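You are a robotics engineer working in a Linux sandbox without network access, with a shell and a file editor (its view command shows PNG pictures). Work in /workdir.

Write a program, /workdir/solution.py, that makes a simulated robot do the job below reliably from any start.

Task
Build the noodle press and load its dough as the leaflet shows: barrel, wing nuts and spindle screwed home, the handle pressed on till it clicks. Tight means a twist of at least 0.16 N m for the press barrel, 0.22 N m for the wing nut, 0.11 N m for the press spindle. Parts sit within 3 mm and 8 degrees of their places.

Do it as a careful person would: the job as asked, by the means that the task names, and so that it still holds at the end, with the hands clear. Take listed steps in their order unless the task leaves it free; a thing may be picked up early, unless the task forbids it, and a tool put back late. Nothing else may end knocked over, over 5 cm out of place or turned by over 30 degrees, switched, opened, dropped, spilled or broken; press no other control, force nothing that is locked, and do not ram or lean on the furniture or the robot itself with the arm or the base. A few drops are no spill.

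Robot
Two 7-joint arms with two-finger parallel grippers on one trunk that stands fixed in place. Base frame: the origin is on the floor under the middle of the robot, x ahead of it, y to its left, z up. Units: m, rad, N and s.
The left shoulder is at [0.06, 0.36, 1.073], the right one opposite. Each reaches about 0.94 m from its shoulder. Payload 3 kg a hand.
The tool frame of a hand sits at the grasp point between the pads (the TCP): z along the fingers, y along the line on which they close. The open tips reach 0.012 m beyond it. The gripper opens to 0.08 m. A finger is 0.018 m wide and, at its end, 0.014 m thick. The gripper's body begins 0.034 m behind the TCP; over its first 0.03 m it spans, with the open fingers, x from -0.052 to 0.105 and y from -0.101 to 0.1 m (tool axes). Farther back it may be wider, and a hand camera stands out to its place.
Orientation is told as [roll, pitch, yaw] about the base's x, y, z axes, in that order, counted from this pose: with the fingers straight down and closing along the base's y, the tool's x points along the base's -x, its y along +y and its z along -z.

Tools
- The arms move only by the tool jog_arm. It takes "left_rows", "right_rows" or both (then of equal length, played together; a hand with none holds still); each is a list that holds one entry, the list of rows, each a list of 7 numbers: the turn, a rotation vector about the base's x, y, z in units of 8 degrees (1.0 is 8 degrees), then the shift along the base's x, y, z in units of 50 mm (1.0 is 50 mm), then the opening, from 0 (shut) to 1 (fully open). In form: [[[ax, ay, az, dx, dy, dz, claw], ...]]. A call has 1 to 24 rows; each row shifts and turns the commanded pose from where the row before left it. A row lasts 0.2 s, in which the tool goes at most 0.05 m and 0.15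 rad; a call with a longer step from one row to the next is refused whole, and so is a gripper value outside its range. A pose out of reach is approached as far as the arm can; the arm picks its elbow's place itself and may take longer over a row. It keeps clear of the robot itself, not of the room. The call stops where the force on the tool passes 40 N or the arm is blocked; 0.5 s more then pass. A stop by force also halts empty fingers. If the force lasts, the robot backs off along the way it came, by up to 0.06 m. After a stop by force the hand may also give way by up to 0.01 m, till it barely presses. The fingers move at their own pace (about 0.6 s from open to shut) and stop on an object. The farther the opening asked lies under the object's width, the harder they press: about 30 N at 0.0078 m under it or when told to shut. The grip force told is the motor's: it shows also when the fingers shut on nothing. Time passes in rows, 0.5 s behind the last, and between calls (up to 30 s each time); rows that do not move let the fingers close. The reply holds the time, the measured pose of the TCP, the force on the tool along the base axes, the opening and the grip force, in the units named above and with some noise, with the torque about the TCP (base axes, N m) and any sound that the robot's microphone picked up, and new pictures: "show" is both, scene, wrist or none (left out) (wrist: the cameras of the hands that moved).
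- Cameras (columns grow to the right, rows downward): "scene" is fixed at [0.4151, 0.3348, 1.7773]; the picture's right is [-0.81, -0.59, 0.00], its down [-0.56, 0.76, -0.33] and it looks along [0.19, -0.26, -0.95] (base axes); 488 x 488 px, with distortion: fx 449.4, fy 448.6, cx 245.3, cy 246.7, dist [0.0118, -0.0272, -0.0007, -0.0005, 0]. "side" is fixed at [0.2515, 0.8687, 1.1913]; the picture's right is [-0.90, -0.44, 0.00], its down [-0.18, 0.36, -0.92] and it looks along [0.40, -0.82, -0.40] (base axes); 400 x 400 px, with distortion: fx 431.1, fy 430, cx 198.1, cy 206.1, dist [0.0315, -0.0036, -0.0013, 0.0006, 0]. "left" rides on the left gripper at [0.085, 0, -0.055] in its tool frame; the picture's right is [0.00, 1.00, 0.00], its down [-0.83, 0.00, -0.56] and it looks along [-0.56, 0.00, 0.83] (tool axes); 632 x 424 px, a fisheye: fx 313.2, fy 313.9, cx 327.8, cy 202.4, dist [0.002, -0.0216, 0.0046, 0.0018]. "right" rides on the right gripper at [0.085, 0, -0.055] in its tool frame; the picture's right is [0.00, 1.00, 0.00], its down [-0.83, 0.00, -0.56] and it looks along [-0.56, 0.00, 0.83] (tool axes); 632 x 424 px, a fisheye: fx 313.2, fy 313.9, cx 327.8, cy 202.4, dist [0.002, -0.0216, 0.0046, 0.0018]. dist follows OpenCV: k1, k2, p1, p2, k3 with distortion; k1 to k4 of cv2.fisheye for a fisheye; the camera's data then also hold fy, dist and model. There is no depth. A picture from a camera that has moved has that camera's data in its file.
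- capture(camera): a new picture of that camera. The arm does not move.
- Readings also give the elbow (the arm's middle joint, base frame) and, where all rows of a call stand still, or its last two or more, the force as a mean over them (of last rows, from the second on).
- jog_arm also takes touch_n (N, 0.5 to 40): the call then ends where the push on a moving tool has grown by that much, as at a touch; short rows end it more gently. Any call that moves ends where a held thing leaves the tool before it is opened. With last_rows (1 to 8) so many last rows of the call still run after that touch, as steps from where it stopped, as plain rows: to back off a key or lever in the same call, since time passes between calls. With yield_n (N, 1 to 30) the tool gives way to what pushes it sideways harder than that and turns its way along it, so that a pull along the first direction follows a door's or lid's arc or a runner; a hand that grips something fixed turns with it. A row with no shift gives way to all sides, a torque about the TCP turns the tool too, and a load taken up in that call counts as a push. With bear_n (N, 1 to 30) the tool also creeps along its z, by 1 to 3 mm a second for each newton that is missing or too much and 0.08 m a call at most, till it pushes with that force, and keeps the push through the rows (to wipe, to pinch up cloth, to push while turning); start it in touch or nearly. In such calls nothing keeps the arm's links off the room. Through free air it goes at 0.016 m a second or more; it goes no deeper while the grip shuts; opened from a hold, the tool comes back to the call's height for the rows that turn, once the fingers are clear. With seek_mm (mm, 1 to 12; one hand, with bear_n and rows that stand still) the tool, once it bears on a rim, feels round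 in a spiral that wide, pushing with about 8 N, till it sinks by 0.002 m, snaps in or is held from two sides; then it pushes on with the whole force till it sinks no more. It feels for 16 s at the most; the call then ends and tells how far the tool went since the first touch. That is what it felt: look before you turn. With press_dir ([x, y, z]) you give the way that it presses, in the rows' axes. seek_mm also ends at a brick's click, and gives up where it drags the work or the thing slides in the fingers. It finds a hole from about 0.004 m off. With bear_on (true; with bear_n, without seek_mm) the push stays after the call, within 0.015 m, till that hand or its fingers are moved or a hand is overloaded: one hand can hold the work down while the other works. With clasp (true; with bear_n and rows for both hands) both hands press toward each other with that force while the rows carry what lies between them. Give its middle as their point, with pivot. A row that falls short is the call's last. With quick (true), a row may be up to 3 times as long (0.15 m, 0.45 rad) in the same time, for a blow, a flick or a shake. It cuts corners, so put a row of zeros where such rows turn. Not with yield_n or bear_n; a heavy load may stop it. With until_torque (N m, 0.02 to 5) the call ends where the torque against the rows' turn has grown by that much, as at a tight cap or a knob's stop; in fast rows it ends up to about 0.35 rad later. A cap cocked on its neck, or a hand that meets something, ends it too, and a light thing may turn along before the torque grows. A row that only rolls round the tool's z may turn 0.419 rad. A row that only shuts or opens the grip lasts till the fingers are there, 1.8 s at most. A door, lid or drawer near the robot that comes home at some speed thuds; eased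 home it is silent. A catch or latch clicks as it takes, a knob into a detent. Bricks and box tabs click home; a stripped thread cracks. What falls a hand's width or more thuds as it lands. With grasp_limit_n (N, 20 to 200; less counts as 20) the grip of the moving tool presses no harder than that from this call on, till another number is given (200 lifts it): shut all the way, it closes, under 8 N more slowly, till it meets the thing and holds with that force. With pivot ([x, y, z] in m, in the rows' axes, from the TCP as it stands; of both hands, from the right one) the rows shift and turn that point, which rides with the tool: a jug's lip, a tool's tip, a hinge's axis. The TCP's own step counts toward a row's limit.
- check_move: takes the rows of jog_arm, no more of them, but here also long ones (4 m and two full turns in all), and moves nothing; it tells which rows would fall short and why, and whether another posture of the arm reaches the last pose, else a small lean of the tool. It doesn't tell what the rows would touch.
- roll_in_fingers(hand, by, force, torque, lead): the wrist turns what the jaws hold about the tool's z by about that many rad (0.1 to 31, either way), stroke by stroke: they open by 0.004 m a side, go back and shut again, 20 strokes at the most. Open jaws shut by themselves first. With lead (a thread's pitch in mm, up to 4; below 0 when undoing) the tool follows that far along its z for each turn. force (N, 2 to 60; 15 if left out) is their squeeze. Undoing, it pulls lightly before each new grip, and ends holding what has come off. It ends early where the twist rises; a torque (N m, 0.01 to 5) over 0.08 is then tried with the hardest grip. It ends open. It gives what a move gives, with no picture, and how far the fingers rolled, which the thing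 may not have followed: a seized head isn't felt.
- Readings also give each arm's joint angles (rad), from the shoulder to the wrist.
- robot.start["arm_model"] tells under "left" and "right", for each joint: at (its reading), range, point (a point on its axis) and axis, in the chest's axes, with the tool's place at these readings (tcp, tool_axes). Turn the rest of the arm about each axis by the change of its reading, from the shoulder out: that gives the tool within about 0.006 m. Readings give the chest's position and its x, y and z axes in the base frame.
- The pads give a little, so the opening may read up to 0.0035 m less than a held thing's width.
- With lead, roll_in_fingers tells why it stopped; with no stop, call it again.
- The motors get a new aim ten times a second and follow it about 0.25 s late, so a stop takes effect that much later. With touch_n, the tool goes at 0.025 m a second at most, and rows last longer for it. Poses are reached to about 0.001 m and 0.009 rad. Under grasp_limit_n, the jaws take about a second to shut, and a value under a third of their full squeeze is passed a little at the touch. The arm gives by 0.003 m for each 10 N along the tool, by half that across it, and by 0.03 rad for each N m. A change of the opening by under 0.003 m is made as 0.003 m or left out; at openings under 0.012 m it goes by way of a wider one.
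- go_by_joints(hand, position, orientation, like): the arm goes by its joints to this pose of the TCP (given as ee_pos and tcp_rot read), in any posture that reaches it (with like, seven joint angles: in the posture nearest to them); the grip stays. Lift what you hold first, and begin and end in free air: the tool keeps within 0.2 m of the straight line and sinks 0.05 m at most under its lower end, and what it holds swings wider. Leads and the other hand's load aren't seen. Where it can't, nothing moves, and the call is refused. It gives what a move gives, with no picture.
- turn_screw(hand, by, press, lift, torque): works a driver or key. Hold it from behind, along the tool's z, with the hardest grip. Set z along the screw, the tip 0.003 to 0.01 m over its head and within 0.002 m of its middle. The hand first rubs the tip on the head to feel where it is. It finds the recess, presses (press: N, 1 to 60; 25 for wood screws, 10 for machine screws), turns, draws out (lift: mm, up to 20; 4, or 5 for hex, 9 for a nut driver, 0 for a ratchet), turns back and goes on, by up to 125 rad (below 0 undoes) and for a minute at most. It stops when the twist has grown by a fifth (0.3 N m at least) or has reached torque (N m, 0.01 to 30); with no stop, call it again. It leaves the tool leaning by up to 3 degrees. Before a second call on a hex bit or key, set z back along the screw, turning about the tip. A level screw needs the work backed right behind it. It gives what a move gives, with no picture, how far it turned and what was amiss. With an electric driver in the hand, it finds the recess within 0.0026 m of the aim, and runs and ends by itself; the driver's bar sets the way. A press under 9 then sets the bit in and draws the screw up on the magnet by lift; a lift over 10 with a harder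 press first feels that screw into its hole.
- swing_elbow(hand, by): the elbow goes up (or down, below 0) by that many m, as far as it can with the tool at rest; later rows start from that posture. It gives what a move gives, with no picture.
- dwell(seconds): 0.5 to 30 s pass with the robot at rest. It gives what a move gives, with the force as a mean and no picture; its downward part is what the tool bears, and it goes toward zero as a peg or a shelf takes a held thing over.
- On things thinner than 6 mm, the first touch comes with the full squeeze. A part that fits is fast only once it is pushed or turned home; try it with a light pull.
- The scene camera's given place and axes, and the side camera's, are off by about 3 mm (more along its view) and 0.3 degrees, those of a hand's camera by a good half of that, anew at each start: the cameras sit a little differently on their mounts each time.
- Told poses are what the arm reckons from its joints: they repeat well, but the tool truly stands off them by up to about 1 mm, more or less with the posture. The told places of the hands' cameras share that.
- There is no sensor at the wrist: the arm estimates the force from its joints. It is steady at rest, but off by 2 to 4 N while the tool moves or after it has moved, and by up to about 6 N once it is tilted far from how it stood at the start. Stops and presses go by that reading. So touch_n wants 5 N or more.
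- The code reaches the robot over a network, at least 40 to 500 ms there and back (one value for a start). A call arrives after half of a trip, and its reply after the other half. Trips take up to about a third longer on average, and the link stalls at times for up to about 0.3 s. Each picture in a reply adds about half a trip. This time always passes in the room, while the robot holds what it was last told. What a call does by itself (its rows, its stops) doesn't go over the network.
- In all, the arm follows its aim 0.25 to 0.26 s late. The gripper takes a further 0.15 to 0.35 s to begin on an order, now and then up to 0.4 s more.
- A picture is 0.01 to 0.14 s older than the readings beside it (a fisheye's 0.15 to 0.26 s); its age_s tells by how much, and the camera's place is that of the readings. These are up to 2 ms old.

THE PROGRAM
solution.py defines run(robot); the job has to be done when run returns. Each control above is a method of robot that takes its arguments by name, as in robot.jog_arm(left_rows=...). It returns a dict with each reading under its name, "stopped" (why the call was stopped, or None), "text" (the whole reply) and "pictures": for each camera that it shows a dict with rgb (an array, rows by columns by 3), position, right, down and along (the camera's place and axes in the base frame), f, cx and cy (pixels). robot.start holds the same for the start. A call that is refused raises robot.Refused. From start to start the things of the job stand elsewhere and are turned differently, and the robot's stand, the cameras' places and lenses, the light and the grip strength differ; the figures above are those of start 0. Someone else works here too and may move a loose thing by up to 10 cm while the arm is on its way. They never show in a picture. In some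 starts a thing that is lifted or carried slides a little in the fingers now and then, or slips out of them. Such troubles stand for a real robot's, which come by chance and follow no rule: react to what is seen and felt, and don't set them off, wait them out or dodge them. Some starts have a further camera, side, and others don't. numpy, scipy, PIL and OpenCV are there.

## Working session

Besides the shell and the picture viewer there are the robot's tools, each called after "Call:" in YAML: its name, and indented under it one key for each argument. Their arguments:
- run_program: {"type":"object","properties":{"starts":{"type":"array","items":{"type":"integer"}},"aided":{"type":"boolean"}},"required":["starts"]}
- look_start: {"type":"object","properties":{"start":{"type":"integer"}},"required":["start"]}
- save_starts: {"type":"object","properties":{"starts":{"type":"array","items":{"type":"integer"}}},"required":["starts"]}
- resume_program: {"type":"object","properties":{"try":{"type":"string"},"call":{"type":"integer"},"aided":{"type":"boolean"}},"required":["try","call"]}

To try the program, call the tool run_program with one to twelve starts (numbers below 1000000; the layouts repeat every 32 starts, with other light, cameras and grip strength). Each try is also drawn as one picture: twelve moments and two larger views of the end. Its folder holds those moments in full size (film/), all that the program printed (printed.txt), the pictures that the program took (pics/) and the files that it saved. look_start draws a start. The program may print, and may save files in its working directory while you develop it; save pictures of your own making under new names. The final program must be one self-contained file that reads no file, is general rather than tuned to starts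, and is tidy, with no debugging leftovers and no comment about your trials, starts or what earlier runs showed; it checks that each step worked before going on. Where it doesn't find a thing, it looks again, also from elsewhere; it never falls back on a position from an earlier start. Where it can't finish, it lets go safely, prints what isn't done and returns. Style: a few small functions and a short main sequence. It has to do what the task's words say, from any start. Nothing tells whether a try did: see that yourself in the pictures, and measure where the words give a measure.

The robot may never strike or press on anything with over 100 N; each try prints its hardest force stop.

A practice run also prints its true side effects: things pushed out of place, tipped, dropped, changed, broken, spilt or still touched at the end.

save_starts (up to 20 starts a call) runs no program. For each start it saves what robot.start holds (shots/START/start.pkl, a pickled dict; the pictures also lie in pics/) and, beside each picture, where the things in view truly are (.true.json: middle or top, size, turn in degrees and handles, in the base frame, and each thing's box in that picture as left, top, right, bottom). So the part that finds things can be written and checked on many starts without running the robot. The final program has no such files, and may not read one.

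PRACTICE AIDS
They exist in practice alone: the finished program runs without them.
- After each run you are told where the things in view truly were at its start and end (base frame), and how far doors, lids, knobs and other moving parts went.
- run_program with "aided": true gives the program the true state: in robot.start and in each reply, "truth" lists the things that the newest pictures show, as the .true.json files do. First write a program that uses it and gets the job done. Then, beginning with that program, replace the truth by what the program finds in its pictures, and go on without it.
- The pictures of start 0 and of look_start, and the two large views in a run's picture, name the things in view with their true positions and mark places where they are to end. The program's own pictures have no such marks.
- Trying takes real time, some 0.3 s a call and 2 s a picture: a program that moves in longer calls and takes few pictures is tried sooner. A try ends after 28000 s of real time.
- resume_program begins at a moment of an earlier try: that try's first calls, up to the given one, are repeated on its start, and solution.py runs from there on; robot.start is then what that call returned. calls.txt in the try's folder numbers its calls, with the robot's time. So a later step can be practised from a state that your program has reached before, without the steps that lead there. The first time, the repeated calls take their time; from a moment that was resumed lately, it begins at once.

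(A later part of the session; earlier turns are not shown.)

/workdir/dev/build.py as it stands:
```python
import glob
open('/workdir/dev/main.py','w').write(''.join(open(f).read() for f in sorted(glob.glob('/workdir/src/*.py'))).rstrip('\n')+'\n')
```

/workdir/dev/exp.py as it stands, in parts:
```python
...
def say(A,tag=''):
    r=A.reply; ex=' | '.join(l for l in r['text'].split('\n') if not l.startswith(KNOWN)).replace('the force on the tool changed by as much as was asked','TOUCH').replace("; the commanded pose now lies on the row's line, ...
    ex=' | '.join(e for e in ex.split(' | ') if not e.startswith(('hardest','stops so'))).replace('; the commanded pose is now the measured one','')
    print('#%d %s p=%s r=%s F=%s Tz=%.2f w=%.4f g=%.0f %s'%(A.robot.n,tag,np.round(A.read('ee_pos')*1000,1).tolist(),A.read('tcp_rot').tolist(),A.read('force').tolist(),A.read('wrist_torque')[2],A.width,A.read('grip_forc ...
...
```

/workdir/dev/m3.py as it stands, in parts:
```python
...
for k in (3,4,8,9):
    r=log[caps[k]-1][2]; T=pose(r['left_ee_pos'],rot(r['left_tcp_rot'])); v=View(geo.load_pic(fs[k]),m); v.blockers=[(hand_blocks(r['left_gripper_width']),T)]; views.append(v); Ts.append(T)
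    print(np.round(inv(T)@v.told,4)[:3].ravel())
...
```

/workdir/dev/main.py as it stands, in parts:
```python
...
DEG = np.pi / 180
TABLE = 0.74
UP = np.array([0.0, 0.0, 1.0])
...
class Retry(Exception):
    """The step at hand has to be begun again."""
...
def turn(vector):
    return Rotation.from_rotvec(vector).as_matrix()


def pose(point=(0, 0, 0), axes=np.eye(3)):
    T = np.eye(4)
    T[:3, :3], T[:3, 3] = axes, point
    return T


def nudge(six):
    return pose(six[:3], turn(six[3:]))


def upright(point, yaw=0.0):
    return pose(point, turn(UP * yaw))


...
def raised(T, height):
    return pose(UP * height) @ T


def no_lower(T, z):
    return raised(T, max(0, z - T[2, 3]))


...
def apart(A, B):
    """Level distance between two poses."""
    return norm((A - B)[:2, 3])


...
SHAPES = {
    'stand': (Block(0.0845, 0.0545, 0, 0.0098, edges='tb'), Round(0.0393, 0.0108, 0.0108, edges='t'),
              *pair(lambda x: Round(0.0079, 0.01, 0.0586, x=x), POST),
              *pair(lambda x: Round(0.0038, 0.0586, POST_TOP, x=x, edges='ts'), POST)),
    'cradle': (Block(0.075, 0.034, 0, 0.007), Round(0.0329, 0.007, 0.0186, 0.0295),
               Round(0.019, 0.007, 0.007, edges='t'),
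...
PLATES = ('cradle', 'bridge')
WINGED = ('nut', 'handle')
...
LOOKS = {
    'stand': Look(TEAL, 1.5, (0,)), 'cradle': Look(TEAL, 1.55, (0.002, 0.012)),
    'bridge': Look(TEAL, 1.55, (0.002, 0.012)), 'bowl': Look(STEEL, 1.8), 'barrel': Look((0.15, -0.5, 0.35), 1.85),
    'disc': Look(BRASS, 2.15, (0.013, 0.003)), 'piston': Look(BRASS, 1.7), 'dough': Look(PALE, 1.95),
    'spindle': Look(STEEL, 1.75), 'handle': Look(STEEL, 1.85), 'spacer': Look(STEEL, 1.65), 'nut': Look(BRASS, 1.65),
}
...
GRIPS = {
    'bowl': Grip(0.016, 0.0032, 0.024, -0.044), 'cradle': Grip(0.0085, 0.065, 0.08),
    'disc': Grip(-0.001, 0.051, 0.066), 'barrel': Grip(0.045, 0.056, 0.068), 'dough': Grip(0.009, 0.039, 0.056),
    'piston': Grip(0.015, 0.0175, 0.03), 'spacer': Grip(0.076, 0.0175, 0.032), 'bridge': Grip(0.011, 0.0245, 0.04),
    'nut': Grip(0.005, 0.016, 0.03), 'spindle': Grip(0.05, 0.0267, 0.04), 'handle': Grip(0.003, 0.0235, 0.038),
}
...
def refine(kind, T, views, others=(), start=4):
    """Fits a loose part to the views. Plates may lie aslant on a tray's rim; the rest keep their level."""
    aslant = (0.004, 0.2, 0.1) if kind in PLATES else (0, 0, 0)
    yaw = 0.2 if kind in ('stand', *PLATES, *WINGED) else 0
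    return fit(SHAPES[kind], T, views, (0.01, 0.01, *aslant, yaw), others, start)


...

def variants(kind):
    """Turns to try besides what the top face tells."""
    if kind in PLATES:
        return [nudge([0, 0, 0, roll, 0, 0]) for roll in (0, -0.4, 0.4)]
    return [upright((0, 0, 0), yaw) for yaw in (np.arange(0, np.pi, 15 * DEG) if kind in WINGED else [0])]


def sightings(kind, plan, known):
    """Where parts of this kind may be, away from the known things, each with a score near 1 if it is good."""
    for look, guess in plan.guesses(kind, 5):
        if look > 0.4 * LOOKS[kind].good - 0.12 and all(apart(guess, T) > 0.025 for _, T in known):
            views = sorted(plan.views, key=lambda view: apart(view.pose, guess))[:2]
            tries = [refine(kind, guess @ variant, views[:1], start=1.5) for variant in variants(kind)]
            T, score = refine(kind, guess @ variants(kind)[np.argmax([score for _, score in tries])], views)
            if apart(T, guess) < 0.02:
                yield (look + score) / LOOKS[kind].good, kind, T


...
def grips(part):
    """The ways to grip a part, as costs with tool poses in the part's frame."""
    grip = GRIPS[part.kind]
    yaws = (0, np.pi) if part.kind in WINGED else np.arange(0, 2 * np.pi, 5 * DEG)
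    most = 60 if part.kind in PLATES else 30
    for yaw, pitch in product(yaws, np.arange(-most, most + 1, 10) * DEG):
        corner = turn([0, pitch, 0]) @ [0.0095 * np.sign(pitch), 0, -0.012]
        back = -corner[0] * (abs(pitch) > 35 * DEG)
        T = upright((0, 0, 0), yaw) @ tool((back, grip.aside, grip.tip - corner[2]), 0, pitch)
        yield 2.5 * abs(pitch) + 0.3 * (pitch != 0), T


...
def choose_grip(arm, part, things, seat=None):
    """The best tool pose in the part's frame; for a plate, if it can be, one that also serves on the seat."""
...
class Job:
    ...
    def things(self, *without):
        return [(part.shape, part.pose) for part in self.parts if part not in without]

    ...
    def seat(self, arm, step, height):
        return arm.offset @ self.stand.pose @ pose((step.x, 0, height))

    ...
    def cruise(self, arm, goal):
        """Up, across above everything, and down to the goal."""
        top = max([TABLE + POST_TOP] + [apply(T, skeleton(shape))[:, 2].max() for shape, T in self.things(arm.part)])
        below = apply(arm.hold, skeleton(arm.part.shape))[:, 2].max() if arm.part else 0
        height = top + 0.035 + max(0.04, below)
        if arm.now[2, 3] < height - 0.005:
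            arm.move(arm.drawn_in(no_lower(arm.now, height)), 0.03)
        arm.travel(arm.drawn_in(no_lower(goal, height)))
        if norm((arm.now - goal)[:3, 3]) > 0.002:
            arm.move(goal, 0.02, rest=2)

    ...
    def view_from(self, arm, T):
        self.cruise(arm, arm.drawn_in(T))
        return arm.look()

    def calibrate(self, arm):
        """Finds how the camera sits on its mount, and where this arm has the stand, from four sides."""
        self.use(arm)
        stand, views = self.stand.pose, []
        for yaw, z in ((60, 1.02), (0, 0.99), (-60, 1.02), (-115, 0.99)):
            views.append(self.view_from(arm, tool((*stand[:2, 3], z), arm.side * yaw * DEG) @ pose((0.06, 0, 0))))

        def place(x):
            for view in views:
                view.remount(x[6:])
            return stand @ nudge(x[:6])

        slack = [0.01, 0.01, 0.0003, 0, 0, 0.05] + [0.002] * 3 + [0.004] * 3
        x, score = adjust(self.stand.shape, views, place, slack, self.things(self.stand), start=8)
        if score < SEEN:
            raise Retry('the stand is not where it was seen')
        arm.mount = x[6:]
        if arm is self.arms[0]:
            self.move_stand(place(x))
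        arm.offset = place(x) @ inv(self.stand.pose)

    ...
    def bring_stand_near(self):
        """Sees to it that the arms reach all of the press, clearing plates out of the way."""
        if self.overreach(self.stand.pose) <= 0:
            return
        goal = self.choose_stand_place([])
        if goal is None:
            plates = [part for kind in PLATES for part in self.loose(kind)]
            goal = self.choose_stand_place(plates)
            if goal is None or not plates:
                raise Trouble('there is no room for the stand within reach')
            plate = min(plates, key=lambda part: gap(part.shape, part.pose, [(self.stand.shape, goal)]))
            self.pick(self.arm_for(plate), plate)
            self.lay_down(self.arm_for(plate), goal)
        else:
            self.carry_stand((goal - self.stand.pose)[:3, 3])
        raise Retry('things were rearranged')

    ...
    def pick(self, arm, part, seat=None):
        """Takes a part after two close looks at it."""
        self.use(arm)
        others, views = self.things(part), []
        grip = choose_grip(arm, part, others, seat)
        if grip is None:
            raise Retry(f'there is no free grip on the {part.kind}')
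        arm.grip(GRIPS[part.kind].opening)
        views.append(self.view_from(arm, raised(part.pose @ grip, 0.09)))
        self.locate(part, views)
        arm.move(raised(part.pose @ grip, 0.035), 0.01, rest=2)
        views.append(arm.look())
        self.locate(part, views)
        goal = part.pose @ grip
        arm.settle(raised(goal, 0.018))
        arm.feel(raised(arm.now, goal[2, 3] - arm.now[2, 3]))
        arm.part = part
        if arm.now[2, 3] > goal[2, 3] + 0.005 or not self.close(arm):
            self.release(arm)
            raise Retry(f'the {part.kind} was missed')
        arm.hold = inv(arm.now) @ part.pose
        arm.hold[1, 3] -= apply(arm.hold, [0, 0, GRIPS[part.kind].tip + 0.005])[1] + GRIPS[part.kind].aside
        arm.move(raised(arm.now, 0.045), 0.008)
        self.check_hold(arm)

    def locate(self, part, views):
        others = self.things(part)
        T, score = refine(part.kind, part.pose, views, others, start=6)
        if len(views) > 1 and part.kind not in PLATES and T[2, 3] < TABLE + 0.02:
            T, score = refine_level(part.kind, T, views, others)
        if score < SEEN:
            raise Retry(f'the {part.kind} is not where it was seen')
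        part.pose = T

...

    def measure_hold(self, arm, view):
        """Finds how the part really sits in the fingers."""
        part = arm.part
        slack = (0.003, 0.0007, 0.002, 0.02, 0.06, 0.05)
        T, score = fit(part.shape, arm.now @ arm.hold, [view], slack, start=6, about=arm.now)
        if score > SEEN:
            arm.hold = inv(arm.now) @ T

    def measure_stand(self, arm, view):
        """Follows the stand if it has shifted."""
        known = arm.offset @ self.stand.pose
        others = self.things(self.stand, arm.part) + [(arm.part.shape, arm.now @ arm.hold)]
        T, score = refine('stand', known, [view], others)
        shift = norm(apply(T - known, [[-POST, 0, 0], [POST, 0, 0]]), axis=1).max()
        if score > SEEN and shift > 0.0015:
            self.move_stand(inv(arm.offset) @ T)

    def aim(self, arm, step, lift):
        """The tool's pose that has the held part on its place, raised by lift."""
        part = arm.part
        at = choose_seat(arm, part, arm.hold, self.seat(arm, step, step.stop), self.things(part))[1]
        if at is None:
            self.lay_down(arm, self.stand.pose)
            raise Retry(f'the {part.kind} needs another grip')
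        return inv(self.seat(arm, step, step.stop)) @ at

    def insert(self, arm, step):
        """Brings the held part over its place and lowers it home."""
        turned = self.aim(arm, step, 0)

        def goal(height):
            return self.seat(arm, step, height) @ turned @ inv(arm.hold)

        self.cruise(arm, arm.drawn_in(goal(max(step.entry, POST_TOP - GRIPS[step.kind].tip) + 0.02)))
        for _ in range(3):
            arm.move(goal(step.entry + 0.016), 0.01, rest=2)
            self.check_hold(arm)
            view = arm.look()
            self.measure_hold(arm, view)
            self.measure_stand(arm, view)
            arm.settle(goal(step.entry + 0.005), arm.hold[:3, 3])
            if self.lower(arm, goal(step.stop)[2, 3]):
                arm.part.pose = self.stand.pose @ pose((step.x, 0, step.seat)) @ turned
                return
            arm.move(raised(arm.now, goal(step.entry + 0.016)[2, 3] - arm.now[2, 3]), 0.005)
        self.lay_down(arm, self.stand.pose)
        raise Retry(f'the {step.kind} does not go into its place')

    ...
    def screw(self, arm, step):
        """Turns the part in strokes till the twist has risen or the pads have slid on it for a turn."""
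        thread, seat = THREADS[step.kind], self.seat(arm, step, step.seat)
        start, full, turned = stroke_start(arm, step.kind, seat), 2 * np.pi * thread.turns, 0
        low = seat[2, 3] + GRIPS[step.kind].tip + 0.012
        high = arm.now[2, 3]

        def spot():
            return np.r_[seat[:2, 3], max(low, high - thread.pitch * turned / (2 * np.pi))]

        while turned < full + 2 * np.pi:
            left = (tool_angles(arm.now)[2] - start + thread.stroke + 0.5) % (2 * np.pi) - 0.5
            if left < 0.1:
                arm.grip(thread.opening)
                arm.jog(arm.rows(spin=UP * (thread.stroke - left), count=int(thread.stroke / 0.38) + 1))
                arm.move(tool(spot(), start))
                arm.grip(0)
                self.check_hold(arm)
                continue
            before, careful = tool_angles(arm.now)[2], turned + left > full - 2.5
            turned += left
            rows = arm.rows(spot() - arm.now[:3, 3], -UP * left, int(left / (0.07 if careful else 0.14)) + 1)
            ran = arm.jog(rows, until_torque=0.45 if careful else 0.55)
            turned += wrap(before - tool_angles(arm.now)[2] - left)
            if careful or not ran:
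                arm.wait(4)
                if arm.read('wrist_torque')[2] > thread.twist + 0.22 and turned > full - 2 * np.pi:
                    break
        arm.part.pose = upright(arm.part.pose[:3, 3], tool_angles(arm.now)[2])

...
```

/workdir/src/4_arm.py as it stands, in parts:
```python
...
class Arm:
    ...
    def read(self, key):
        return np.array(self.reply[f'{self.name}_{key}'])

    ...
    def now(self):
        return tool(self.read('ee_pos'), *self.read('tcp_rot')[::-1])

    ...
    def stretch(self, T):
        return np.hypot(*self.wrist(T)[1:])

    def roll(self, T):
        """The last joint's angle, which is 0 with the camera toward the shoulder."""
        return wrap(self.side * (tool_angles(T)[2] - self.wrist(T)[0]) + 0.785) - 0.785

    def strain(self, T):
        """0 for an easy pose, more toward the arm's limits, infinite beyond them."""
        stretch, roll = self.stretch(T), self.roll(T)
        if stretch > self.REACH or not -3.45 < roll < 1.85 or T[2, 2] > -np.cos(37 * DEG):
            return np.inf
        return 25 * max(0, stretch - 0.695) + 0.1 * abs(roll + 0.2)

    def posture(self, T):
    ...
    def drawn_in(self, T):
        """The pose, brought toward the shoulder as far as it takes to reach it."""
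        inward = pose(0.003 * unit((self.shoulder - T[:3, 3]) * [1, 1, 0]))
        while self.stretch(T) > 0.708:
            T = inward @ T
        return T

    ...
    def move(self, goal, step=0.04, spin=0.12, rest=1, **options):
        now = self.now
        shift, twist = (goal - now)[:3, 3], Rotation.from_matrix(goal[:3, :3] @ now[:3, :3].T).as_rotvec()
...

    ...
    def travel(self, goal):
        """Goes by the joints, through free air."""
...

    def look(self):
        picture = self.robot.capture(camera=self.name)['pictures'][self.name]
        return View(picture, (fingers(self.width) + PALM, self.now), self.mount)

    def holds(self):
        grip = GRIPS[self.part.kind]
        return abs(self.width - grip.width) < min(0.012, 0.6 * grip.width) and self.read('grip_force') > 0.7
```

```bash
cd /workdir/src && df -h /workdir | tail -1 && python3 - <<'EOF'
s=open('4_arm.py').read()
s=s.replace("""        stretch, roll = self.stretch(T), self.roll(T)
        if stretch > self.REACH or not -3.45 < roll < 1.85 or T[2, 2] > -np.cos(37 * DEG):
            return np.inf
        return 25 * max(0, stretch - 0.695) + 0.1 * abs(roll + 0.2)
""","""        if T[2, 2] > -np.cos(37 * DEG) or self.stretch(T) > self.REACH or not -3.45 < self.roll(T) < 1.85:
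            return np.inf
        return 25 * max(0, self.stretch(T) - 0.695) + 0.1 * abs(self.roll(T) + 0.2)
""")
open('4_arm.py','w').write(s)
s=open('5_plan.py').read()
s=s.replace("""    yaws = (0, np.pi) if part.kind in WINGED else np.arange(0, 2 * np.pi, 5 * DEG)
""","")
s=s.replace("""    for yaw, pitch in product(yaws, np.arange(-most, most + 1, 10) * DEG):
""","""    for yaw, pitch in product(np.arange(0, 360, 5) * DEG, np.arange(-most, most + 1, 10) * DEG):
        skew = abs(np.sin(yaw)) * (part.kind in WINGED)
        if skew > 0.3:
            continue
""").replace("yield 2.5 * abs(pitch) + 0.3 * (pitch != 0), T","yield 2.5 * abs(pitch) + 0.5 * (pitch != 0) + 1.5 * skew, T")
open('5_plan.py','w').write(s)
s=open('3_vision.py').read()
s=s.replace('''def variants(kind):
    """Turns to try besides what the top face tells."""
    if kind in PLATES:
        return [nudge([0, 0, 0, roll, 0, 0]) for roll in (0, -0.4, 0.4)]
    return [upright((0, 0, 0), yaw) for yaw in (np.arange(0, np.pi, 15 * DEG) if kind in WINGED else [0])]
''','''def refine_turned(kind, T, views, others=()):
    """Fits a loose part, also trying the turns that its top face does not tell."""
    if kind in PLATES:
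        turns = [(roll, 0, 0) for roll in (0, -0.4, 0.4)]
    else:
        turns = [UP * yaw for yaw in (np.arange(0, np.pi, 20 * DEG) if kind in WINGED else [0])]
    return max((refine(kind, T @ pose(axes=turn(each)), views, others) for each in turns), key=lambda each: each[1])
''')
s=s.replace('''            tries = [refine(kind, guess @ variant, views[:1], start=1.5) for variant in variants(kind)]
            T, score = refine(kind, guess @ variants(kind)[np.argmax([score for _, score in tries])], views)
''','''            T, score = refine_turned(kind, guess, views)
''')
s=s.replace("look > 0.4 * LOOKS[kind].good - 0.12","look > 0.41 * LOOKS[kind].good")
open('3_vision.py','w').write(s)
s=open('6_job.py').read()
a=s.index("        others, views = self.things(part), []\n"); b=s.index("        goal = part.pose @ grip\n")
s=s[:a]+'''        arm.grip(GRIPS[part.kind].opening)
        views = []
        for height in (0.09, 0.035):
            grip = choose_grip(arm, part, self.things(part), seat)
            if grip is None:
                raise Retry(f'there is no free grip on the {part.kind}')
            views.append(self.view_from(arm, raised(part.pose @ grip, height)))
            self.locate(part, views)
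'''+s[b:]
s=s.replace('''        if arm.now[2, 3] < height - 0.005:
            arm.move(arm.drawn_in(no_lower(arm.now, height)), 0.03)
        arm.travel(arm.drawn_in(no_lower(goal, height)))
''','''        if apart(arm.now, goal) > 0.015 or norm((arm.now - goal)[:3, :3]) > 0.3:
            if arm.now[2, 3] < height - 0.005:
                arm.move(arm.drawn_in(no_lower(arm.now, height)), 0.03)
            arm.travel(arm.drawn_in(no_lower(goal, height)))
''')
s=s.replace('''        T, score = refine(part.kind, part.pose, views, others, start=6)
        if len(views) > 1 and part.kind not in PLATES and T[2, 3] < TABLE + 0.02:
''','''        T, score = refine(part.kind, part.pose, views, others, start=6)
        if len(views) == 1:
            T, score = refine_turned(part.kind, T, views, others)
        elif part.kind not in PLATES and T[2, 3] < TABLE + 0.02:
''')
s=s.replace("def aim(self, arm, step, lift):\n        \"\"\"The tool's pose that has the held part on its place, raised by lift.\"\"\"","def aim(self, arm, step):\n        \"\"\"How the held part is to be turned on its seat.\"\"\"").replace("self.aim(arm, step, 0)","self.aim(arm, step)")
open('6_job.py','w').write(s)
EOF
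cat > /workdir/dev/spy.py <<'EOF'
"""Development logging around main.py: writes log.txt and fits.pkl in the run's folder."""
import sys,time,pickle,traceback
sys.path.insert(0,'/workdir/dev')
import main as M, numpy as np
from main import *
LOG=open('log.txt','w'); FITS=[]; CALLS=[]; N=[0,0.]
def log(*a): print('#%d %.0fs'%tuple(N),*a,file=LOG,flush=True)
def mm(v): return np.round(np.asarray(v)*1000,1).tolist()
def fmt(T): return '%s%s'%(mm(T[:3,3]),np.round(Rotation.from_matrix(T[:3,:3]).as_euler('xyz',degrees=True),1).tolist())
def who(d=2): return sys._getframe(d).f_code.co_name
def chain():
    f=sys._getframe(2); out=[]
    while f: out.append(f.f_code.co_name); f=f.f_back
    return [o for o in out if o not in ('jog','move','feel','call','w','wait','<listcomp>')][:1]
class Spy:
    def __init__(s,robot): s.r=robot; s.start=robot.start; s.Refused=robot.Refused
    def __getattr__(s,f):
        def call(**k):
            r=getattr(s.r,f)(**k); N[0]+=1; N[1]=r.get('time',N[1])
            if f=='capture': r['pictures'][k['camera']]['n']=N[0]
            CALLS.append((N[0],f,chain(),k,{a:b for a,b in r.items() if a not in('pictures','text')}))
            h='left' if 'left_rows' in k or k.get('hand')=='left' else 'right'
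            if f!='capture' and (r['stopped'] or r.get('heard') or 'bear_n' in k):
                log('   ',chain()[0],h,mm(r[h+'_ee_pos']),'F',list(r[h+'_force']),'Tz',r[h+'_wrist_torque'][2],'w',r[h+'_gripper_width'],'g',r[h+'_grip_force'],str(r['stopped']).replace('the force on the tool changed by as much as was asked','TOUCH').split('; the commanded')[0][-150:],r.get('heard',''))
            return r
        return call
_fit=M.fit
def fit(shape,T,views,slack,others=(),start=3,about=None):
    R,sc=_fit(shape,T,views,slack,others,start,about)
    f=sys._getframe(1); names=[]
    while f: names.append(f.f_code.co_name); f=f.f_back
    if 'sightings' not in names:
        kind=[k for k in SHAPES if SHAPES[k]==shape]; tag=[n for n in names if n not in('refine','<genexpr>','<listcomp>','w')][0]
        FITS.append(dict(tag=tag,kind=kind[0] if kind else None,shape=shape,T0=T,T=R,score=sc,slack=slack,others=list(others),start=start,about=about,views=[(v.picture.get('n'),{k:x for k,x in v.picture.items() if k!='rgb'},v.hand,v.pose) for v in views]))
        if tag in('measure_hold','measure_stand','inspect','carry_stand'):
            F=T if about is None else about; log('   ',tag,kind,'%.2f'%sc,'d',fmt(inv(F)@R@inv(T)@F))
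    return R,sc
M.fit=fit
def wrapm(name,before=None,after=None):
    f=getattr(M.Job,name)
    def w(self,*a,**k):
        if before: log(name,before(self,*a,**k))
        try: r=f(self,*a,**k)
        except (M.Retry,M.Trouble) as e:
            if not hasattr(e,'told'): e.told=1; log('!!',name,e)
            raise
        if after: log('   ',name,after(self,r,*a,**k))
        return r
    setattr(M.Job,name,w)
def rel(j,a): return fmt(inv(a.offset@j.stand.pose)@a.now@a.hold)
wrapm('survey',after=lambda j,r,*a,**k:' '.join('%s%s'%(p.kind[:4],np.round(p.pose[:3,3]*1000).astype(int).tolist()) for p in j.parts if not p.mounted or p is j.stand).replace(', ',','))
wrapm('calibrate',after=lambda j,r,a:'%s mount %s stand %s'%(a.name,mm(a.mount),fmt(a.offset@j.stand.pose)))
wrapm('carry_stand',before=lambda j,s:mm(s))
wrapm('do',before=lambda j,s:s.name)
wrapm('locate',after=lambda j,r,p,v:'%s %s %.2f'%(p.kind,fmt(p.pose),max(f['score'] for f in FITS[-3:] if f['T'] is p.pose) if any(f['T'] is p.pose for f in FITS[-3:]) else max(f['score'] for f in FITS[-9:])))
wrapm('close',after=lambda j,r,a:'%s w %.4f g %.1f open %.3f z %.1f'%(r,a.width,a.read('grip_force'),a.opening,a.now[2,3]*1000))
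wrapm('lower',after=lambda j,r,a,z:'%s %s F %s'%(r,rel(j,a),a.read('force').tolist()))
wrapm('lay_down',before=lambda j,a,s:a.part.kind)
wrapm('screw',after=lambda j,r,a,s:'z %.1f Tz %.2f'%(a.now[2,3]*1000,a.read('wrist_torque')[2]))
def go(robot,fn=None):
    t=time.time()
    try: (fn or M.run)(Spy(robot))
    except Exception: log(traceback.format_exc()); print(traceback.format_exc()[-600:])
    finally:
        log('END real %.0fs'%(time.time()-t)); pickle.dump(FITS,open('fits.pkl','wb')); pickle.dump(CALLS,open('calls.pkl','wb'))
EOF
cat > /workdir/solution.py <<'EOF'
import sys; sys.path.insert(0,'/workdir/dev')
import spy
def run(robot): spy.go(robot)
EOF
rm /tmp/parts*.pkl; cd /workdir/dev && python3 build.py && (OMP_NUM_THREADS=1 python3 tplan.py 0 3 > /tmp/a.txt 2>&1 & sleep 1; OMP_NUM_THREADS=1 python3 tplan.py 4 7 > /tmp/b.txt 2>&1; wait; cat /tmp/a.txt /tmp/b.txt | cut -c1-400)
```

```text
/dev/vda        252G  1.9G   80G   3% /
0 over 0.066 shift [-0.07 -0.03] [-22, -22] | bowl [0, 0, -40] 0.1>9 0.1 | crad [7, 1, -20] 0.2>-45 0.5 | disc [0, 0, -25] 0.0>50 0.6 | barr [0, 0, -20] 0.0>37 0.0 | doug [0, 0, 30] 0.0>-45 0.6 | doug [0, 0, 35] 0.0>-45 0.6 | pist [0, 0, 20] 0.0>-45 0.5 | spac [0, 0, 30] 0.0>-50 0.5 | spac [0, 0, 25] 0.0>-45 0.5 | brid [-2, -15, -5] 0.0>-55 0.3 | nut [0, 0, 81] 0.2>27 0.3 | nut [0, 0, 91] 0.3>35 0
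1 over -0.026 | crad [2, 6, -74] 0.1>-29 0.4 | brid [0, 1, -19] 0.0>54 0.1 3.3s
2 over 0.038 shift [-0.05  0.  ] [-22, -22] | crad [0, 0, 5] 0.0>40 0.2 | bridge REGRIP [6, 30, -175] [0.58 0.17] [0, 30, -10] | hand [0, 0, 85] 0.6>0 0.5 3.8s
4 over 0.050 CLEAR cradle->[0.65 0.45] shift [-0.07  0.  ] [-22, -22] | bowl [0, 0, -35] 0.0>9 0.1 | crad [0, 0, 40] 0.2>39 0.2 | disc [0, 0, -25] 0.0>44 0.6 | barr [0, 0, -25] 0.0>37 0.0 | doug [0, 0, 30] 0.0>-55 0.6 | doug [0, 0, 20] 0.0>-55 0.6 | pist [0, 0, 10] 0.0>-49 0.5 | spac [0, 0, 30] 0.3>-60 0.5 | spac [0, 0, 20] 0.1>-50 0.5 | brid [0, -20, -28] 0.2>-85 0.2 | nut [0, 0, 81] 0.2>19 0.3 |
5 over -0.097 | crad [1, 0, -45] 0.1>45 0.2 | brid [0, 1, 10] 0.1>5 0.2 4.4s
6 over -0.062 | crad [-1, -1, -27] 0.0>34 0.2 | brid [0, 2, -21] 0.0>70 0.1 2.9s
```

Call:
run_program:
  starts: [1,0]

```text
start 1: the program ran to its end; ended at 1802 s after 702 calls; force stops 0; side effects: none; picture: runs/025_start1/film.png
truly, at the start (base frame, m): press stand middle [0.662, 0.059, 0.832], turned -66.0 degrees; noodle bowl middle [0.601, 0.415, 0.762], turned -86.0 degrees; barrel cradle middle [0.474, 0.181, 0.76], turned -44.0 degrees; noodle disc middle [0.509, 0.245, 0.755], turned -86.0 degrees; press piston middle [0.5, -0.285, 0.758], turned -90.0 degrees; press bridge middle [0.713, 0.293, 0.762], turned 106.0 degrees; dough lump middle [0.5, -0.117, 0.756], turned -90.0 degrees; spacer tube middle [0.695, -0.11, 0.789], turned -90.0 degrees; dough lump middle [0.5, -0.192, 0.756], turned -90.0 degrees; spacer tube middle [0.695, -0.165, 0.789], turned -90.0 degrees; press barrel middle [0.604, 0.28, 0.774], turned -86.0 degrees; wing nut middle [0.59, -0.115, 0.754], turned -90.0 degrees; wing nut middle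 [0.59, -0.28, 0.754], turned -90.0 degrees; press spindle middle [0.615, -0.205, 0.782], turned -90.0 degrees; press handle middle [0.695, -0.255, 0.753], turned -90.0 degrees; red tray middle [0.595, -0.2, 0.755], turned -90.0 degrees
truly, at the end (base frame, m): press stand middle [0.652, 0.084, 0.832], turned -102.0 degrees; noodle bowl middle [0.651, 0.085, 0.77], turned -144.0 degrees; barrel cradle middle [0.652, 0.085, 0.809], turned -102.0 degrees; noodle disc middle [0.652, 0.084, 0.81], turned -134.0 degrees; press piston middle [0.448, 0.05, 0.755], turned -52.0 degrees; press bridge middle [0.713, 0.293, 0.762], turned 106.0 degrees; dough lump middle [0.71, -0.059, 0.76], turned -60.0 degrees; spacer tube middle [0.695, -0.11, 0.789], turned -90.0 degrees; dough lump middle [0.741, -0.032, 0.752], turned 71.0 degrees; spacer tube middle [0.695, -0.165, 0.789], turned -90.0 degrees; press barrel middle [0.652, 0.085, 0.842], turned -169.0 degrees; wing nut middle [0.59, -0.115, 0.754], turned -90.0 degrees; wing nut middle [0.59, -0.28, 0.754], turned -90.0 degrees; press spindle middle [0.615, -0.205, 0.782], turned -90.0 degrees; press handle middle [0.695, -0.255, 0.753], turned -90.0 degrees; blue tray middle [0.588, 0.339, 0.746], turned -86.0 degrees
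Looking again: the piston does not go into its place.
Looking again: the piston does not go into its place.
Looking again: the piston does not go into its place.
Looking again: the piston is not where it was seen.
Looking again: the piston does not go into its place.
Stopped: the piston does not go into its place. Not done: piston on the dough, first spacer, second spacer, bridge over the posts, first wing nut screwed on, second wing nut screwed on, spindle screwed in, handle pressed on.

start 0: the program ran to its end; ended at 2181 s after 921 calls; force stops 0; side effects: none; picture: runs/025_start0/film.png
truly, at the start (base frame, m): press stand middle [0.747, 0.067, 0.832], turned -88.0 degrees; noodle bowl middle [0.73, 0.398, 0.762], turned -96.0 degrees; barrel cradle middle [0.582, 0.164, 0.758], turned 25.0 degrees; noodle disc middle [0.611, 0.246, 0.755], turned -95.0 degrees; press piston middle [0.6, -0.285, 0.758], turned -90.0 degrees; press bridge middle [0.566, 0.423, 0.762], turned 51.0 degrees; dough lump middle [0.6, -0.117, 0.756], turned -90.0 degrees; spacer tube middle [0.795, -0.11, 0.789], turned -90.0 degrees; dough lump middle [0.6, -0.192, 0.756], turned -90.0 degrees; spacer tube middle [0.795, -0.165, 0.789], turned -90.0 degrees; press barrel middle [0.711, 0.264, 0.774], turned -96.0 degrees; wing nut middle [0.69, -0.115, 0.754], turned -90.0 degrees; wing nut middle [0.69, -0.28, 0.754], turned -90.0 degrees; press spindle middle [0.715, -0.205, 0.782], turned -90.0 degrees; press handle middle [0.795, -0.255, 0.753], turned -90.0 degrees; red tray middle [0.695, -0.2, 0.755], turned -90.0 degrees
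truly, at the end (base frame, m): press stand middle [0.67, 0.048, 0.832], turned -123.0 degrees; noodle bowl middle [0.67, 0.048, 0.77], turned -165.0 degrees; barrel cradle middle [0.67, 0.048, 0.809], turned 57.0 degrees; noodle disc middle [0.671, 0.047, 0.81], turned -144.0 degrees; press piston middle [0.5, -0.225, 0.754], turned -87.0 degrees; press bridge middle [0.566, 0.423, 0.762], turned 51.0 degrees; dough lump middle [0.669, 0.049, 0.868], turned -93.0 degrees; spacer tube middle [0.795, -0.11, 0.789], turned -90.0 degrees; dough lump middle [0.669, 0.048, 0.83], turned 153.0 degrees; spacer tube middle [0.795, -0.165, 0.789], turned -90.0 degrees; press barrel middle [0.67, 0.048, 0.842], turned 161.0 degrees; wing nut middle [0.69, -0.115, 0.754], turned -90.0 degrees; wing nut middle [0.69, -0.28, 0.754], turned -90.0 degrees; press spindle middle [0.715, -0.205, 0.782], turned -90.0 degrees; press handle middle [0.795, -0.255, 0.753], turned -90.0 degrees; red tray middle [0.695, -0.2, 0.755], turned -90.0 degrees
Looking again: things were rearranged.
Looking again: the dough left the fingers.
Looking again: the piston does not go into its place.
Looking again: the piston does not go into its place.
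Looking again: the piston does not go into its place.
Looking again: the piston does not go into its place.
Looking again: the piston does not go into its place.
Stopped: the piston does not go into its place. Not done: piston on the dough, first spacer, second spacer, bridge over the posts, first wing nut screwed on, second wing nut screwed on, spindle screwed in, handle pressed on.
```

```bash
cd /workdir && cut -c1-230 runs/025_start1/log.txt | head -90; tail -1 runs/025_start1/log.txt
```

```text
#17 23s     survey nut[591,-118,744] spac[696,-113,744] nut[591,-282,744] hand[696,-257,744] doug[501,-194,744] spin[616,-207,744] brid[711,291,752] spac[696,-167,744] barr[602,278,744] bowl[600,414,744] stan[663,57,740] disc[508,
#28 56s     calibrate left mount [0.9, 1.5, -0.1, 2.5, 1.3, 0.4] stand [661.0, 58.6, 740.0][0.0, 0.0, 114.0]
#41 76s     calibrate right mount [1.0, 1.1, -2.3, 5.7, 1.2, 0.6] stand [661.9, 57.8, 739.9][0.0, 0.0, 114.1]
#57 99s     survey stan[661,59,740] nut[589,-116,744] spac[694,-111,744] spac[694,-166,744] doug[499,-193,744] nut[589,-281,744] barr[603,279,744] hand[694,-256,744] brid[712,293,752] spin[615,-206,744] pist[499,-286,744] disc[508
#57 99s do bowl on its ring
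#61 122s     locate bowl [600.7, 414.2, 744.0][0.0, 0.0, 0.0] 0.57
#63 124s     locate bowl [600.5, 414.4, 744.0][0.0, 0.0, 0.0] 0.54
#70 136s     close True w 0.0019 g 32.9 open 0.000 z 772.4
#76 150s     measure_hold ['bowl'] 0.50 d [-0.7, -0.4, -0.1][0.0, -0.8, 0.5]
#76 150s     measure_stand ['stand'] 0.44 d [-0.1, -0.4, 0.0][0.0, 0.0, 0.3]
#81 160s     lower left [625.3, 34.5, 780.4] F [0.0, 0.9, 1.8] Tz 0.21 w 0.0019 g 33.0 stopped in row 9 (left hand): TOUCH 
#81 160s     lower True [-0.4, -0.8, 12.3][-0.0, -0.5, -140.0] F [0.0, 0.9, 1.8]
#85 166s     inspect ['bowl'] 0.63 d [-0.3, -0.6, -1.9][0.0, 0.0, -0.0]
#85 166s do cradle over the posts
#90 175s     locate cradle [473.9, 181.6, 746.3][-5.0, -1.6, 135.4] 0.39
#92 178s     locate cradle [473.5, 181.5, 747.0][-5.0, -1.9, 135.5] 0.34
#97 187s     pick left [472.4, 179.1, 772.2] F [0.3, 0.0, 1.4] Tz -0.05 w 0.0799 g 0.2 stopped in row 9 (left hand): TOUCH 
#99 190s     close True w 0.0650 g 33.0 open 0.000 z 772.4
#105 200s     measure_hold ['cradle'] 0.29 d [-0.1, 0.3, 1.0][4.5, -2.3, -0.5]
#105 200s     measure_stand ['stand'] 0.80 d [0.4, -1.0, 0.0][0.0, 0.0, 0.0]
#112 222s     lower True [0.4, -0.7, 57.5][-0.0, 0.2, 0.2] F [2.8, 1.9, 2.2]
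#116 228s     inspect ['cradle'] 0.56 d [-0.5, 0.0, 0.8][0.0, 0.0, -0.0]
#116 228s do disc in the cradle
#121 237s     locate disc [508.6, 244.9, 753.0][0.0, 0.0, 0.0] 0.83
#123 239s     locate disc [508.7, 244.9, 753.0][0.0, 0.0, 0.0] 0.64
#127 248s     close True w 0.0509 g 33.2 open 0.000 z 765.6
#133 260s     measure_hold ['disc'] 0.84 d [0.6, 0.1, -1.6][0.1, -0.3, 0.0]
#133 260s     measure_stand ['stand'] 0.66 d [0.1, 0.1, 0.0][0.0, 0.0, 0.4]
#135 265s     lower left [662.1, 57.8, 831.5] F [-0.4, 1.1, 1.3] Tz 0.1 w 0.0509 g 32.7 stopped in row 7 (left hand): TOUCH 
#135 265s     lower True [-0.3, -0.3, 80.6][-0.3, -0.3, -124.9] F [-0.4, 1.1, 1.3]
#139 270s     inspect ['disc'] 0.98 d [1.8, -0.9, -2.0][0.0, 0.0, -0.0]
#139 270s do barrel screwed in
#144 280s     locate barrel [604.0, 279.6, 744.0][0.0, 0.0, 0.0] 0.63
#146 282s     locate barrel [604.0, 279.6, 744.0][0.0, 0.0, 0.0] 0.56
#153 295s     close True w 0.0564 g 33.1 open 0.000 z 801.3
#159 307s     measure_hold ['barrel'] 0.56 d [-0.1, -0.0, -1.2][0.2, -0.2, -0.0]
#159 307s     measure_stand ['stand'] 0.68 d [-0.2, 0.3, 0.0][0.0, 0.0, 0.3]
#161 311s     lower left [661.4, 58.5, 874.4] F [0.3, -1.0, -1.1] Tz 0.1 w 0.0564 g 33.3 stopped in row 7 (left hand): TOUCH 
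#161 311s     lower True [0.0, -0.1, 78.3][-0.0, 0.1, -121.6] F [0.3, -1.0, -1.1]
#209 409s     screw left [660.8, 59.7, 868.9] F [0.2, 0.2, 0.6] Tz 0.16 w 0.0566 g 33.1 stopped in row 19 (left hand): the torque grew by the amount asked 
#215 418s     screw left [661.5, 58.5, 869.0] F [-0.8, -1.6, 0.5] Tz 0.26 w 0.0552 g 32.7 stopped in row 2 (left hand): the torque grew by the amount asked 
#217 421s     screw left [661.6, 58.6, 868.9] F [-0.7, 0.4, 0.0] Tz 0.12 w 0.0554 g 32.8 stopped in row 2 (left hand): the torque grew by the amount asked 
#219 424s     screw left [661.8, 58.7, 868.9] F [0.6, 0.2, 0.6] Tz 0.13 w 0.0557 g 32.3 stopped in row 2 (left hand): the torque grew by the amount asked 
#221 426s     screw left [661.9, 58.7, 869.0] F [-0.4, 0.4, -0.4] Tz 0.02 w 0.0559 g 32.6 stopped in row 2 (left hand): the torque grew by the amount asked 
#223 429s     screw left [661.9, 58.7, 869.0] F [0.2, 0.2, 0.0] Tz 0.02 w 0.0562 g 32.9 stopped in row 3 (left hand): the torque grew by the amount asked 
#225 432s     screw left [662.0, 58.7, 869.0] F [0.2, -0.9, 0.2] Tz 0.1 w 0.0564 g 32.5 stopped in row 3 (left hand): the torque grew by the amount asked 
#227 435s     screw left [661.7, 58.6, 869.0] F [0.7, -0.3, 0.2] Tz 0.08 w 0.0566 g 33.1 stopped in row 3 (left hand): the torque grew by the amount asked 
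#229 438s     screw left [661.7, 58.5, 869.0] F [0.6, 0.7, 0.4] Tz -0.07 w 0.0566 g 33.4 stopped in row 3 (left hand): the torque grew by the amount asked 
#231 441s     screw left [661.7, 58.5, 869.0] F [0.2, 1.4, 0.7] Tz -0.11 w 0.0566 g 32.5 stopped in row 3 (left hand): the torque grew by the amount asked 
#233 444s     screw left [661.8, 58.2, 869.0] F [-0.6, 0.6, 1.0] Tz 0.27 w 0.055 g 31.6 stopped in row 5 (left hand): the torque grew by the amount asked 
#235 447s     screw left [661.7, 57.7, 869.0] F [0.1, 0.0, 0.2] Tz 0.15 w 0.055 g 31.8 stopped in row 2 (left hand): the torque grew by the amount asked 
#237 450s     screw left [661.8, 57.7, 869.0] F [0.3, 0.2, -0.9] Tz 0.23 w 0.055 g 32.4 stopped in row 2 (left hand): the torque grew by the amount asked 
#239 453s     screw left [661.8, 57.6, 869.0] F [0.6, 0.5, 0.4] Tz 0.16 w 0.055 g 31.9 stopped in row 2 (left hand): the torque grew by the amount asked 
#241 456s     screw left [661.9, 57.3, 869.0] F [-0.6, 0.8, 0.2] Tz 0.21 w 0.055 g 31.2 stopped in row 2 (left hand): the torque grew by the amount asked 
#243 458s     screw left [662.0, 57.4, 868.9] F [0.0, 1.2, 0.6] Tz 0.12 w 0.055 g 31.6 stopped in row 3 (left hand): the torque grew by the amount asked 
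#245 461s     screw left [661.6, 57.2, 868.9] F [1.3, -0.9, -0.2] Tz 0.09 w 0.055 g 31.8 stopped in row 2 (left hand): the torque grew by the amount asked 
#247 464s     screw left [661.6, 56.9, 868.9] F [-0.5, 0.0, 0.5] Tz 0.19 w 0.055 g 31.8 stopped in row 2 (left hand): the torque grew by the amount asked 
#249 467s     screw left [661.5, 56.6, 868.9] F [0.1, 0.3, 0.0] Tz 0.39 w 0.055 g 31.7 stopped in row 2 (left hand): the torque grew by the amount asked 
#251 469s     screw left [661.6, 56.4, 868.9] F [-0.8, -0.7, 0.0] Tz 0.18 w 0.055 g 31.7 stopped in row 2 (left hand): the torque grew by the amount asked 
#253 472s     screw left [661.6, 56.1, 868.9] F [-0.2, 0.3, -0.7] Tz 0.3 w 0.0552 g 32.7 stopped in row 2 (left hand): the torque grew by the amount asked 
#255 475s     screw left [661.7, 56.1, 868.9] F [-0.6, 0.0, 1.0] Tz 0.3 w 0.0552 g 33.3 stopped in row 2 (left hand): the torque grew by the amount asked 
#257 477s     screw left [661.8, 55.7, 868.7] F [0.4, -0.1, -0.1] Tz 0.09 w 0.0552 g 33.2 stopped in row 2 (left hand): the torque grew by the amount asked 
#259 480s     screw left [661.6, 55.9, 868.6] F [1.1, 0.2, 0.5] Tz 0.21 w 0.0554 g 32.9 stopped in row 2 (left hand): the torque grew by the amount asked 
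#261 483s     screw left [661.7, 55.4, 868.7] F [0.0, 0.1, 0.1] Tz 0.25 w 0.0554 g 32.8 stopped in row 2 (left hand): the torque grew by the amount asked 
#263 486s     screw left [661.5, 55.2, 868.7] F [-0.3, -1.3, 0.3] Tz 0.28 w 0.0557 g 33.2 stopped in row 2 (left hand): the torque grew by the amount asked 
#265 488s     screw left [661.6, 55.3, 868.7] F [-0.2, -0.3, 0.9] Tz 0.16 w 0.0557 g 33.5 stopped in row 2 (left hand): the torque grew by the amount asked 
#267 491s     screw left [661.0, 54.7, 868.9] F [-3.0, 1.0, 1.6] Tz -0.05 w 0.0557 g 32.6 stopped in row 3 (left hand): the torque grew by the amount asked 
#269 494s     screw left [660.8, 54.6, 868.8] F [0.6, -0.5, 0.3] Tz 0.12 w 0.0557 g 32.7 stopped in row 2 (left hand): the torque grew by the amount asked 
#271 497s     screw left [661.5, 54.6, 868.7] F [-0.6, 1.0, -0.6] Tz -0.06 w 0.0557 g 33.1 stopped in row 3 (left hand): the torque grew by the amount asked 
#273 500s     screw left [661.1, 54.5, 868.6] F [-0.9, -0.5, 1.0] Tz 0.01 w 0.0559 g 33.3 stopped in row 3 (left hand): the torque grew by the amount asked 
#275 502s     screw left [661.7, 54.6, 868.4] F [-0.3, 1.1, 0.3] Tz 0.24 w 0.0559 g 32.6 stopped in row 3 (left hand): the torque grew by the amount asked 
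#277 505s     screw left [661.0, 54.4, 868.2] F [-0.7, -0.3, -0.5] Tz -0.13 w 0.0559 g 33.2 stopped in row 3 (left hand): the torque grew by the amount asked 
#279 508s     screw left [661.3, 54.6, 868.2] F [-1.0, -0.2, 0.8] Tz -0.01 w 0.0559 g 32.4 stopped in row 3 (left hand): the torque grew by the amount asked 
#281 511s     screw left [660.5, 54.3, 868.1] F [-1.2, -0.1, 0.9] Tz 0.21 w 0.0559 g 33.2 stopped in row 2 (left hand): the torque grew by the amount asked 
#283 514s     screw left [660.9, 54.5, 868.2] F [-0.4, -0.7, -0.9] Tz 0.0 w 0.0562 g 33.0 stopped in row 3 (left hand): the torque grew by the amount asked 
#285 516s     screw left [660.2, 54.5, 868.0] F [0.2, 0.1, -0.6] Tz 0.04 w 0.0562 g 33.0 stopped in row 2 (left hand): the torque grew by the amount asked 
#287 519s     screw left [660.2, 54.6, 868.2] F [-0.6, -0.1, 0.1] Tz 0.0 w 0.0562 g 32.9 stopped in row 3 (left hand): the torque grew by the amount asked 
#289 522s     screw left [660.1, 54.6, 868.2] F [-1.1, 0.2, -0.9] Tz -0.04 w 0.0562 g 33.5 stopped in row 3 (left hand): the torque grew by the amount asked 
#291 525s     screw left [660.2, 54.6, 868.2] F [-1.8, -0.4, 0.7] Tz -0.03 w 0.0562 g 33.3 stopped in row 3 (left hand): the torque grew by the amount asked 
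#293 528s     screw left [659.7, 54.5, 868.3] F [-0.3, 0.1, -0.2] Tz 0.14 w 0.0562 g 32.9 stopped in row 2 (left hand): the torque grew by the amount asked 
#295 530s     screw left [659.0, 54.5, 868.6] F [0.3, -0.5, 0.0] Tz 0.0 w 0.0562 g 33.2 stopped in row 2 (left hand): the torque grew by the amount asked 
#297 533s     screw left [659.1, 55.0, 869.3] F [-0.4, -2.1, 0.8] Tz -0.02 w 0.0559 g 32.6 stopped in row 2 (left hand): the torque grew by the amount asked 
#303 542s     screw left [660.5, 59.3, 869.9] F [-2.7, -0.3, -0.1] Tz -0.13 w 0.0552 g 33.1 stopped in row 3 (left hand): the torque grew by the amount asked 
#305 545s     screw left [661.1, 58.6, 870.0] F [0.9, -1.6, -0.1] Tz 0.02 w 0.0554 g 32.2 stopped in row 2 (left hand): the torque grew by the amount asked 
#307 548s     screw left [661.6, 58.2, 870.1] F [1.4, -1.0, 0.0] Tz -0.07 w 0.0554 g 32.8 stopped in row 3 (left hand): the torque grew by the amount asked 
#309 551s     screw left [662.0, 57.7, 870.3] F [0.4, -1.2, 0.9] Tz -0.05 w 0.0554 g 32.6 stopped in row 2 (left hand): the torque grew by the amount asked 
#311 554s     screw left [661.9, 56.1, 870.8] F [2.7, -3.6, -0.1] Tz 0.05 w 0.0547 g 32.2 stopped in row 3 (left hand): the torque grew by the amount asked 
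#313 559s     screw left [661.1, 53.1, 870.4] F [0.3, -0.7, -1.3] Tz 0.14 w 0.0 g 22.5 stopped in row 9 (left hand): the held thing left the tool 
#315 562s     screw left [658.6, 51.2, 872.0] F [-4.5, 0.8, 0.3] Tz 0.56 w 0.0 g 23.3 stopped in row 5 (left hand): the torque grew by the amount asked 
#316 564s     screw z 872.0 Tz 0.57
#702 1802s END real 9449s
```

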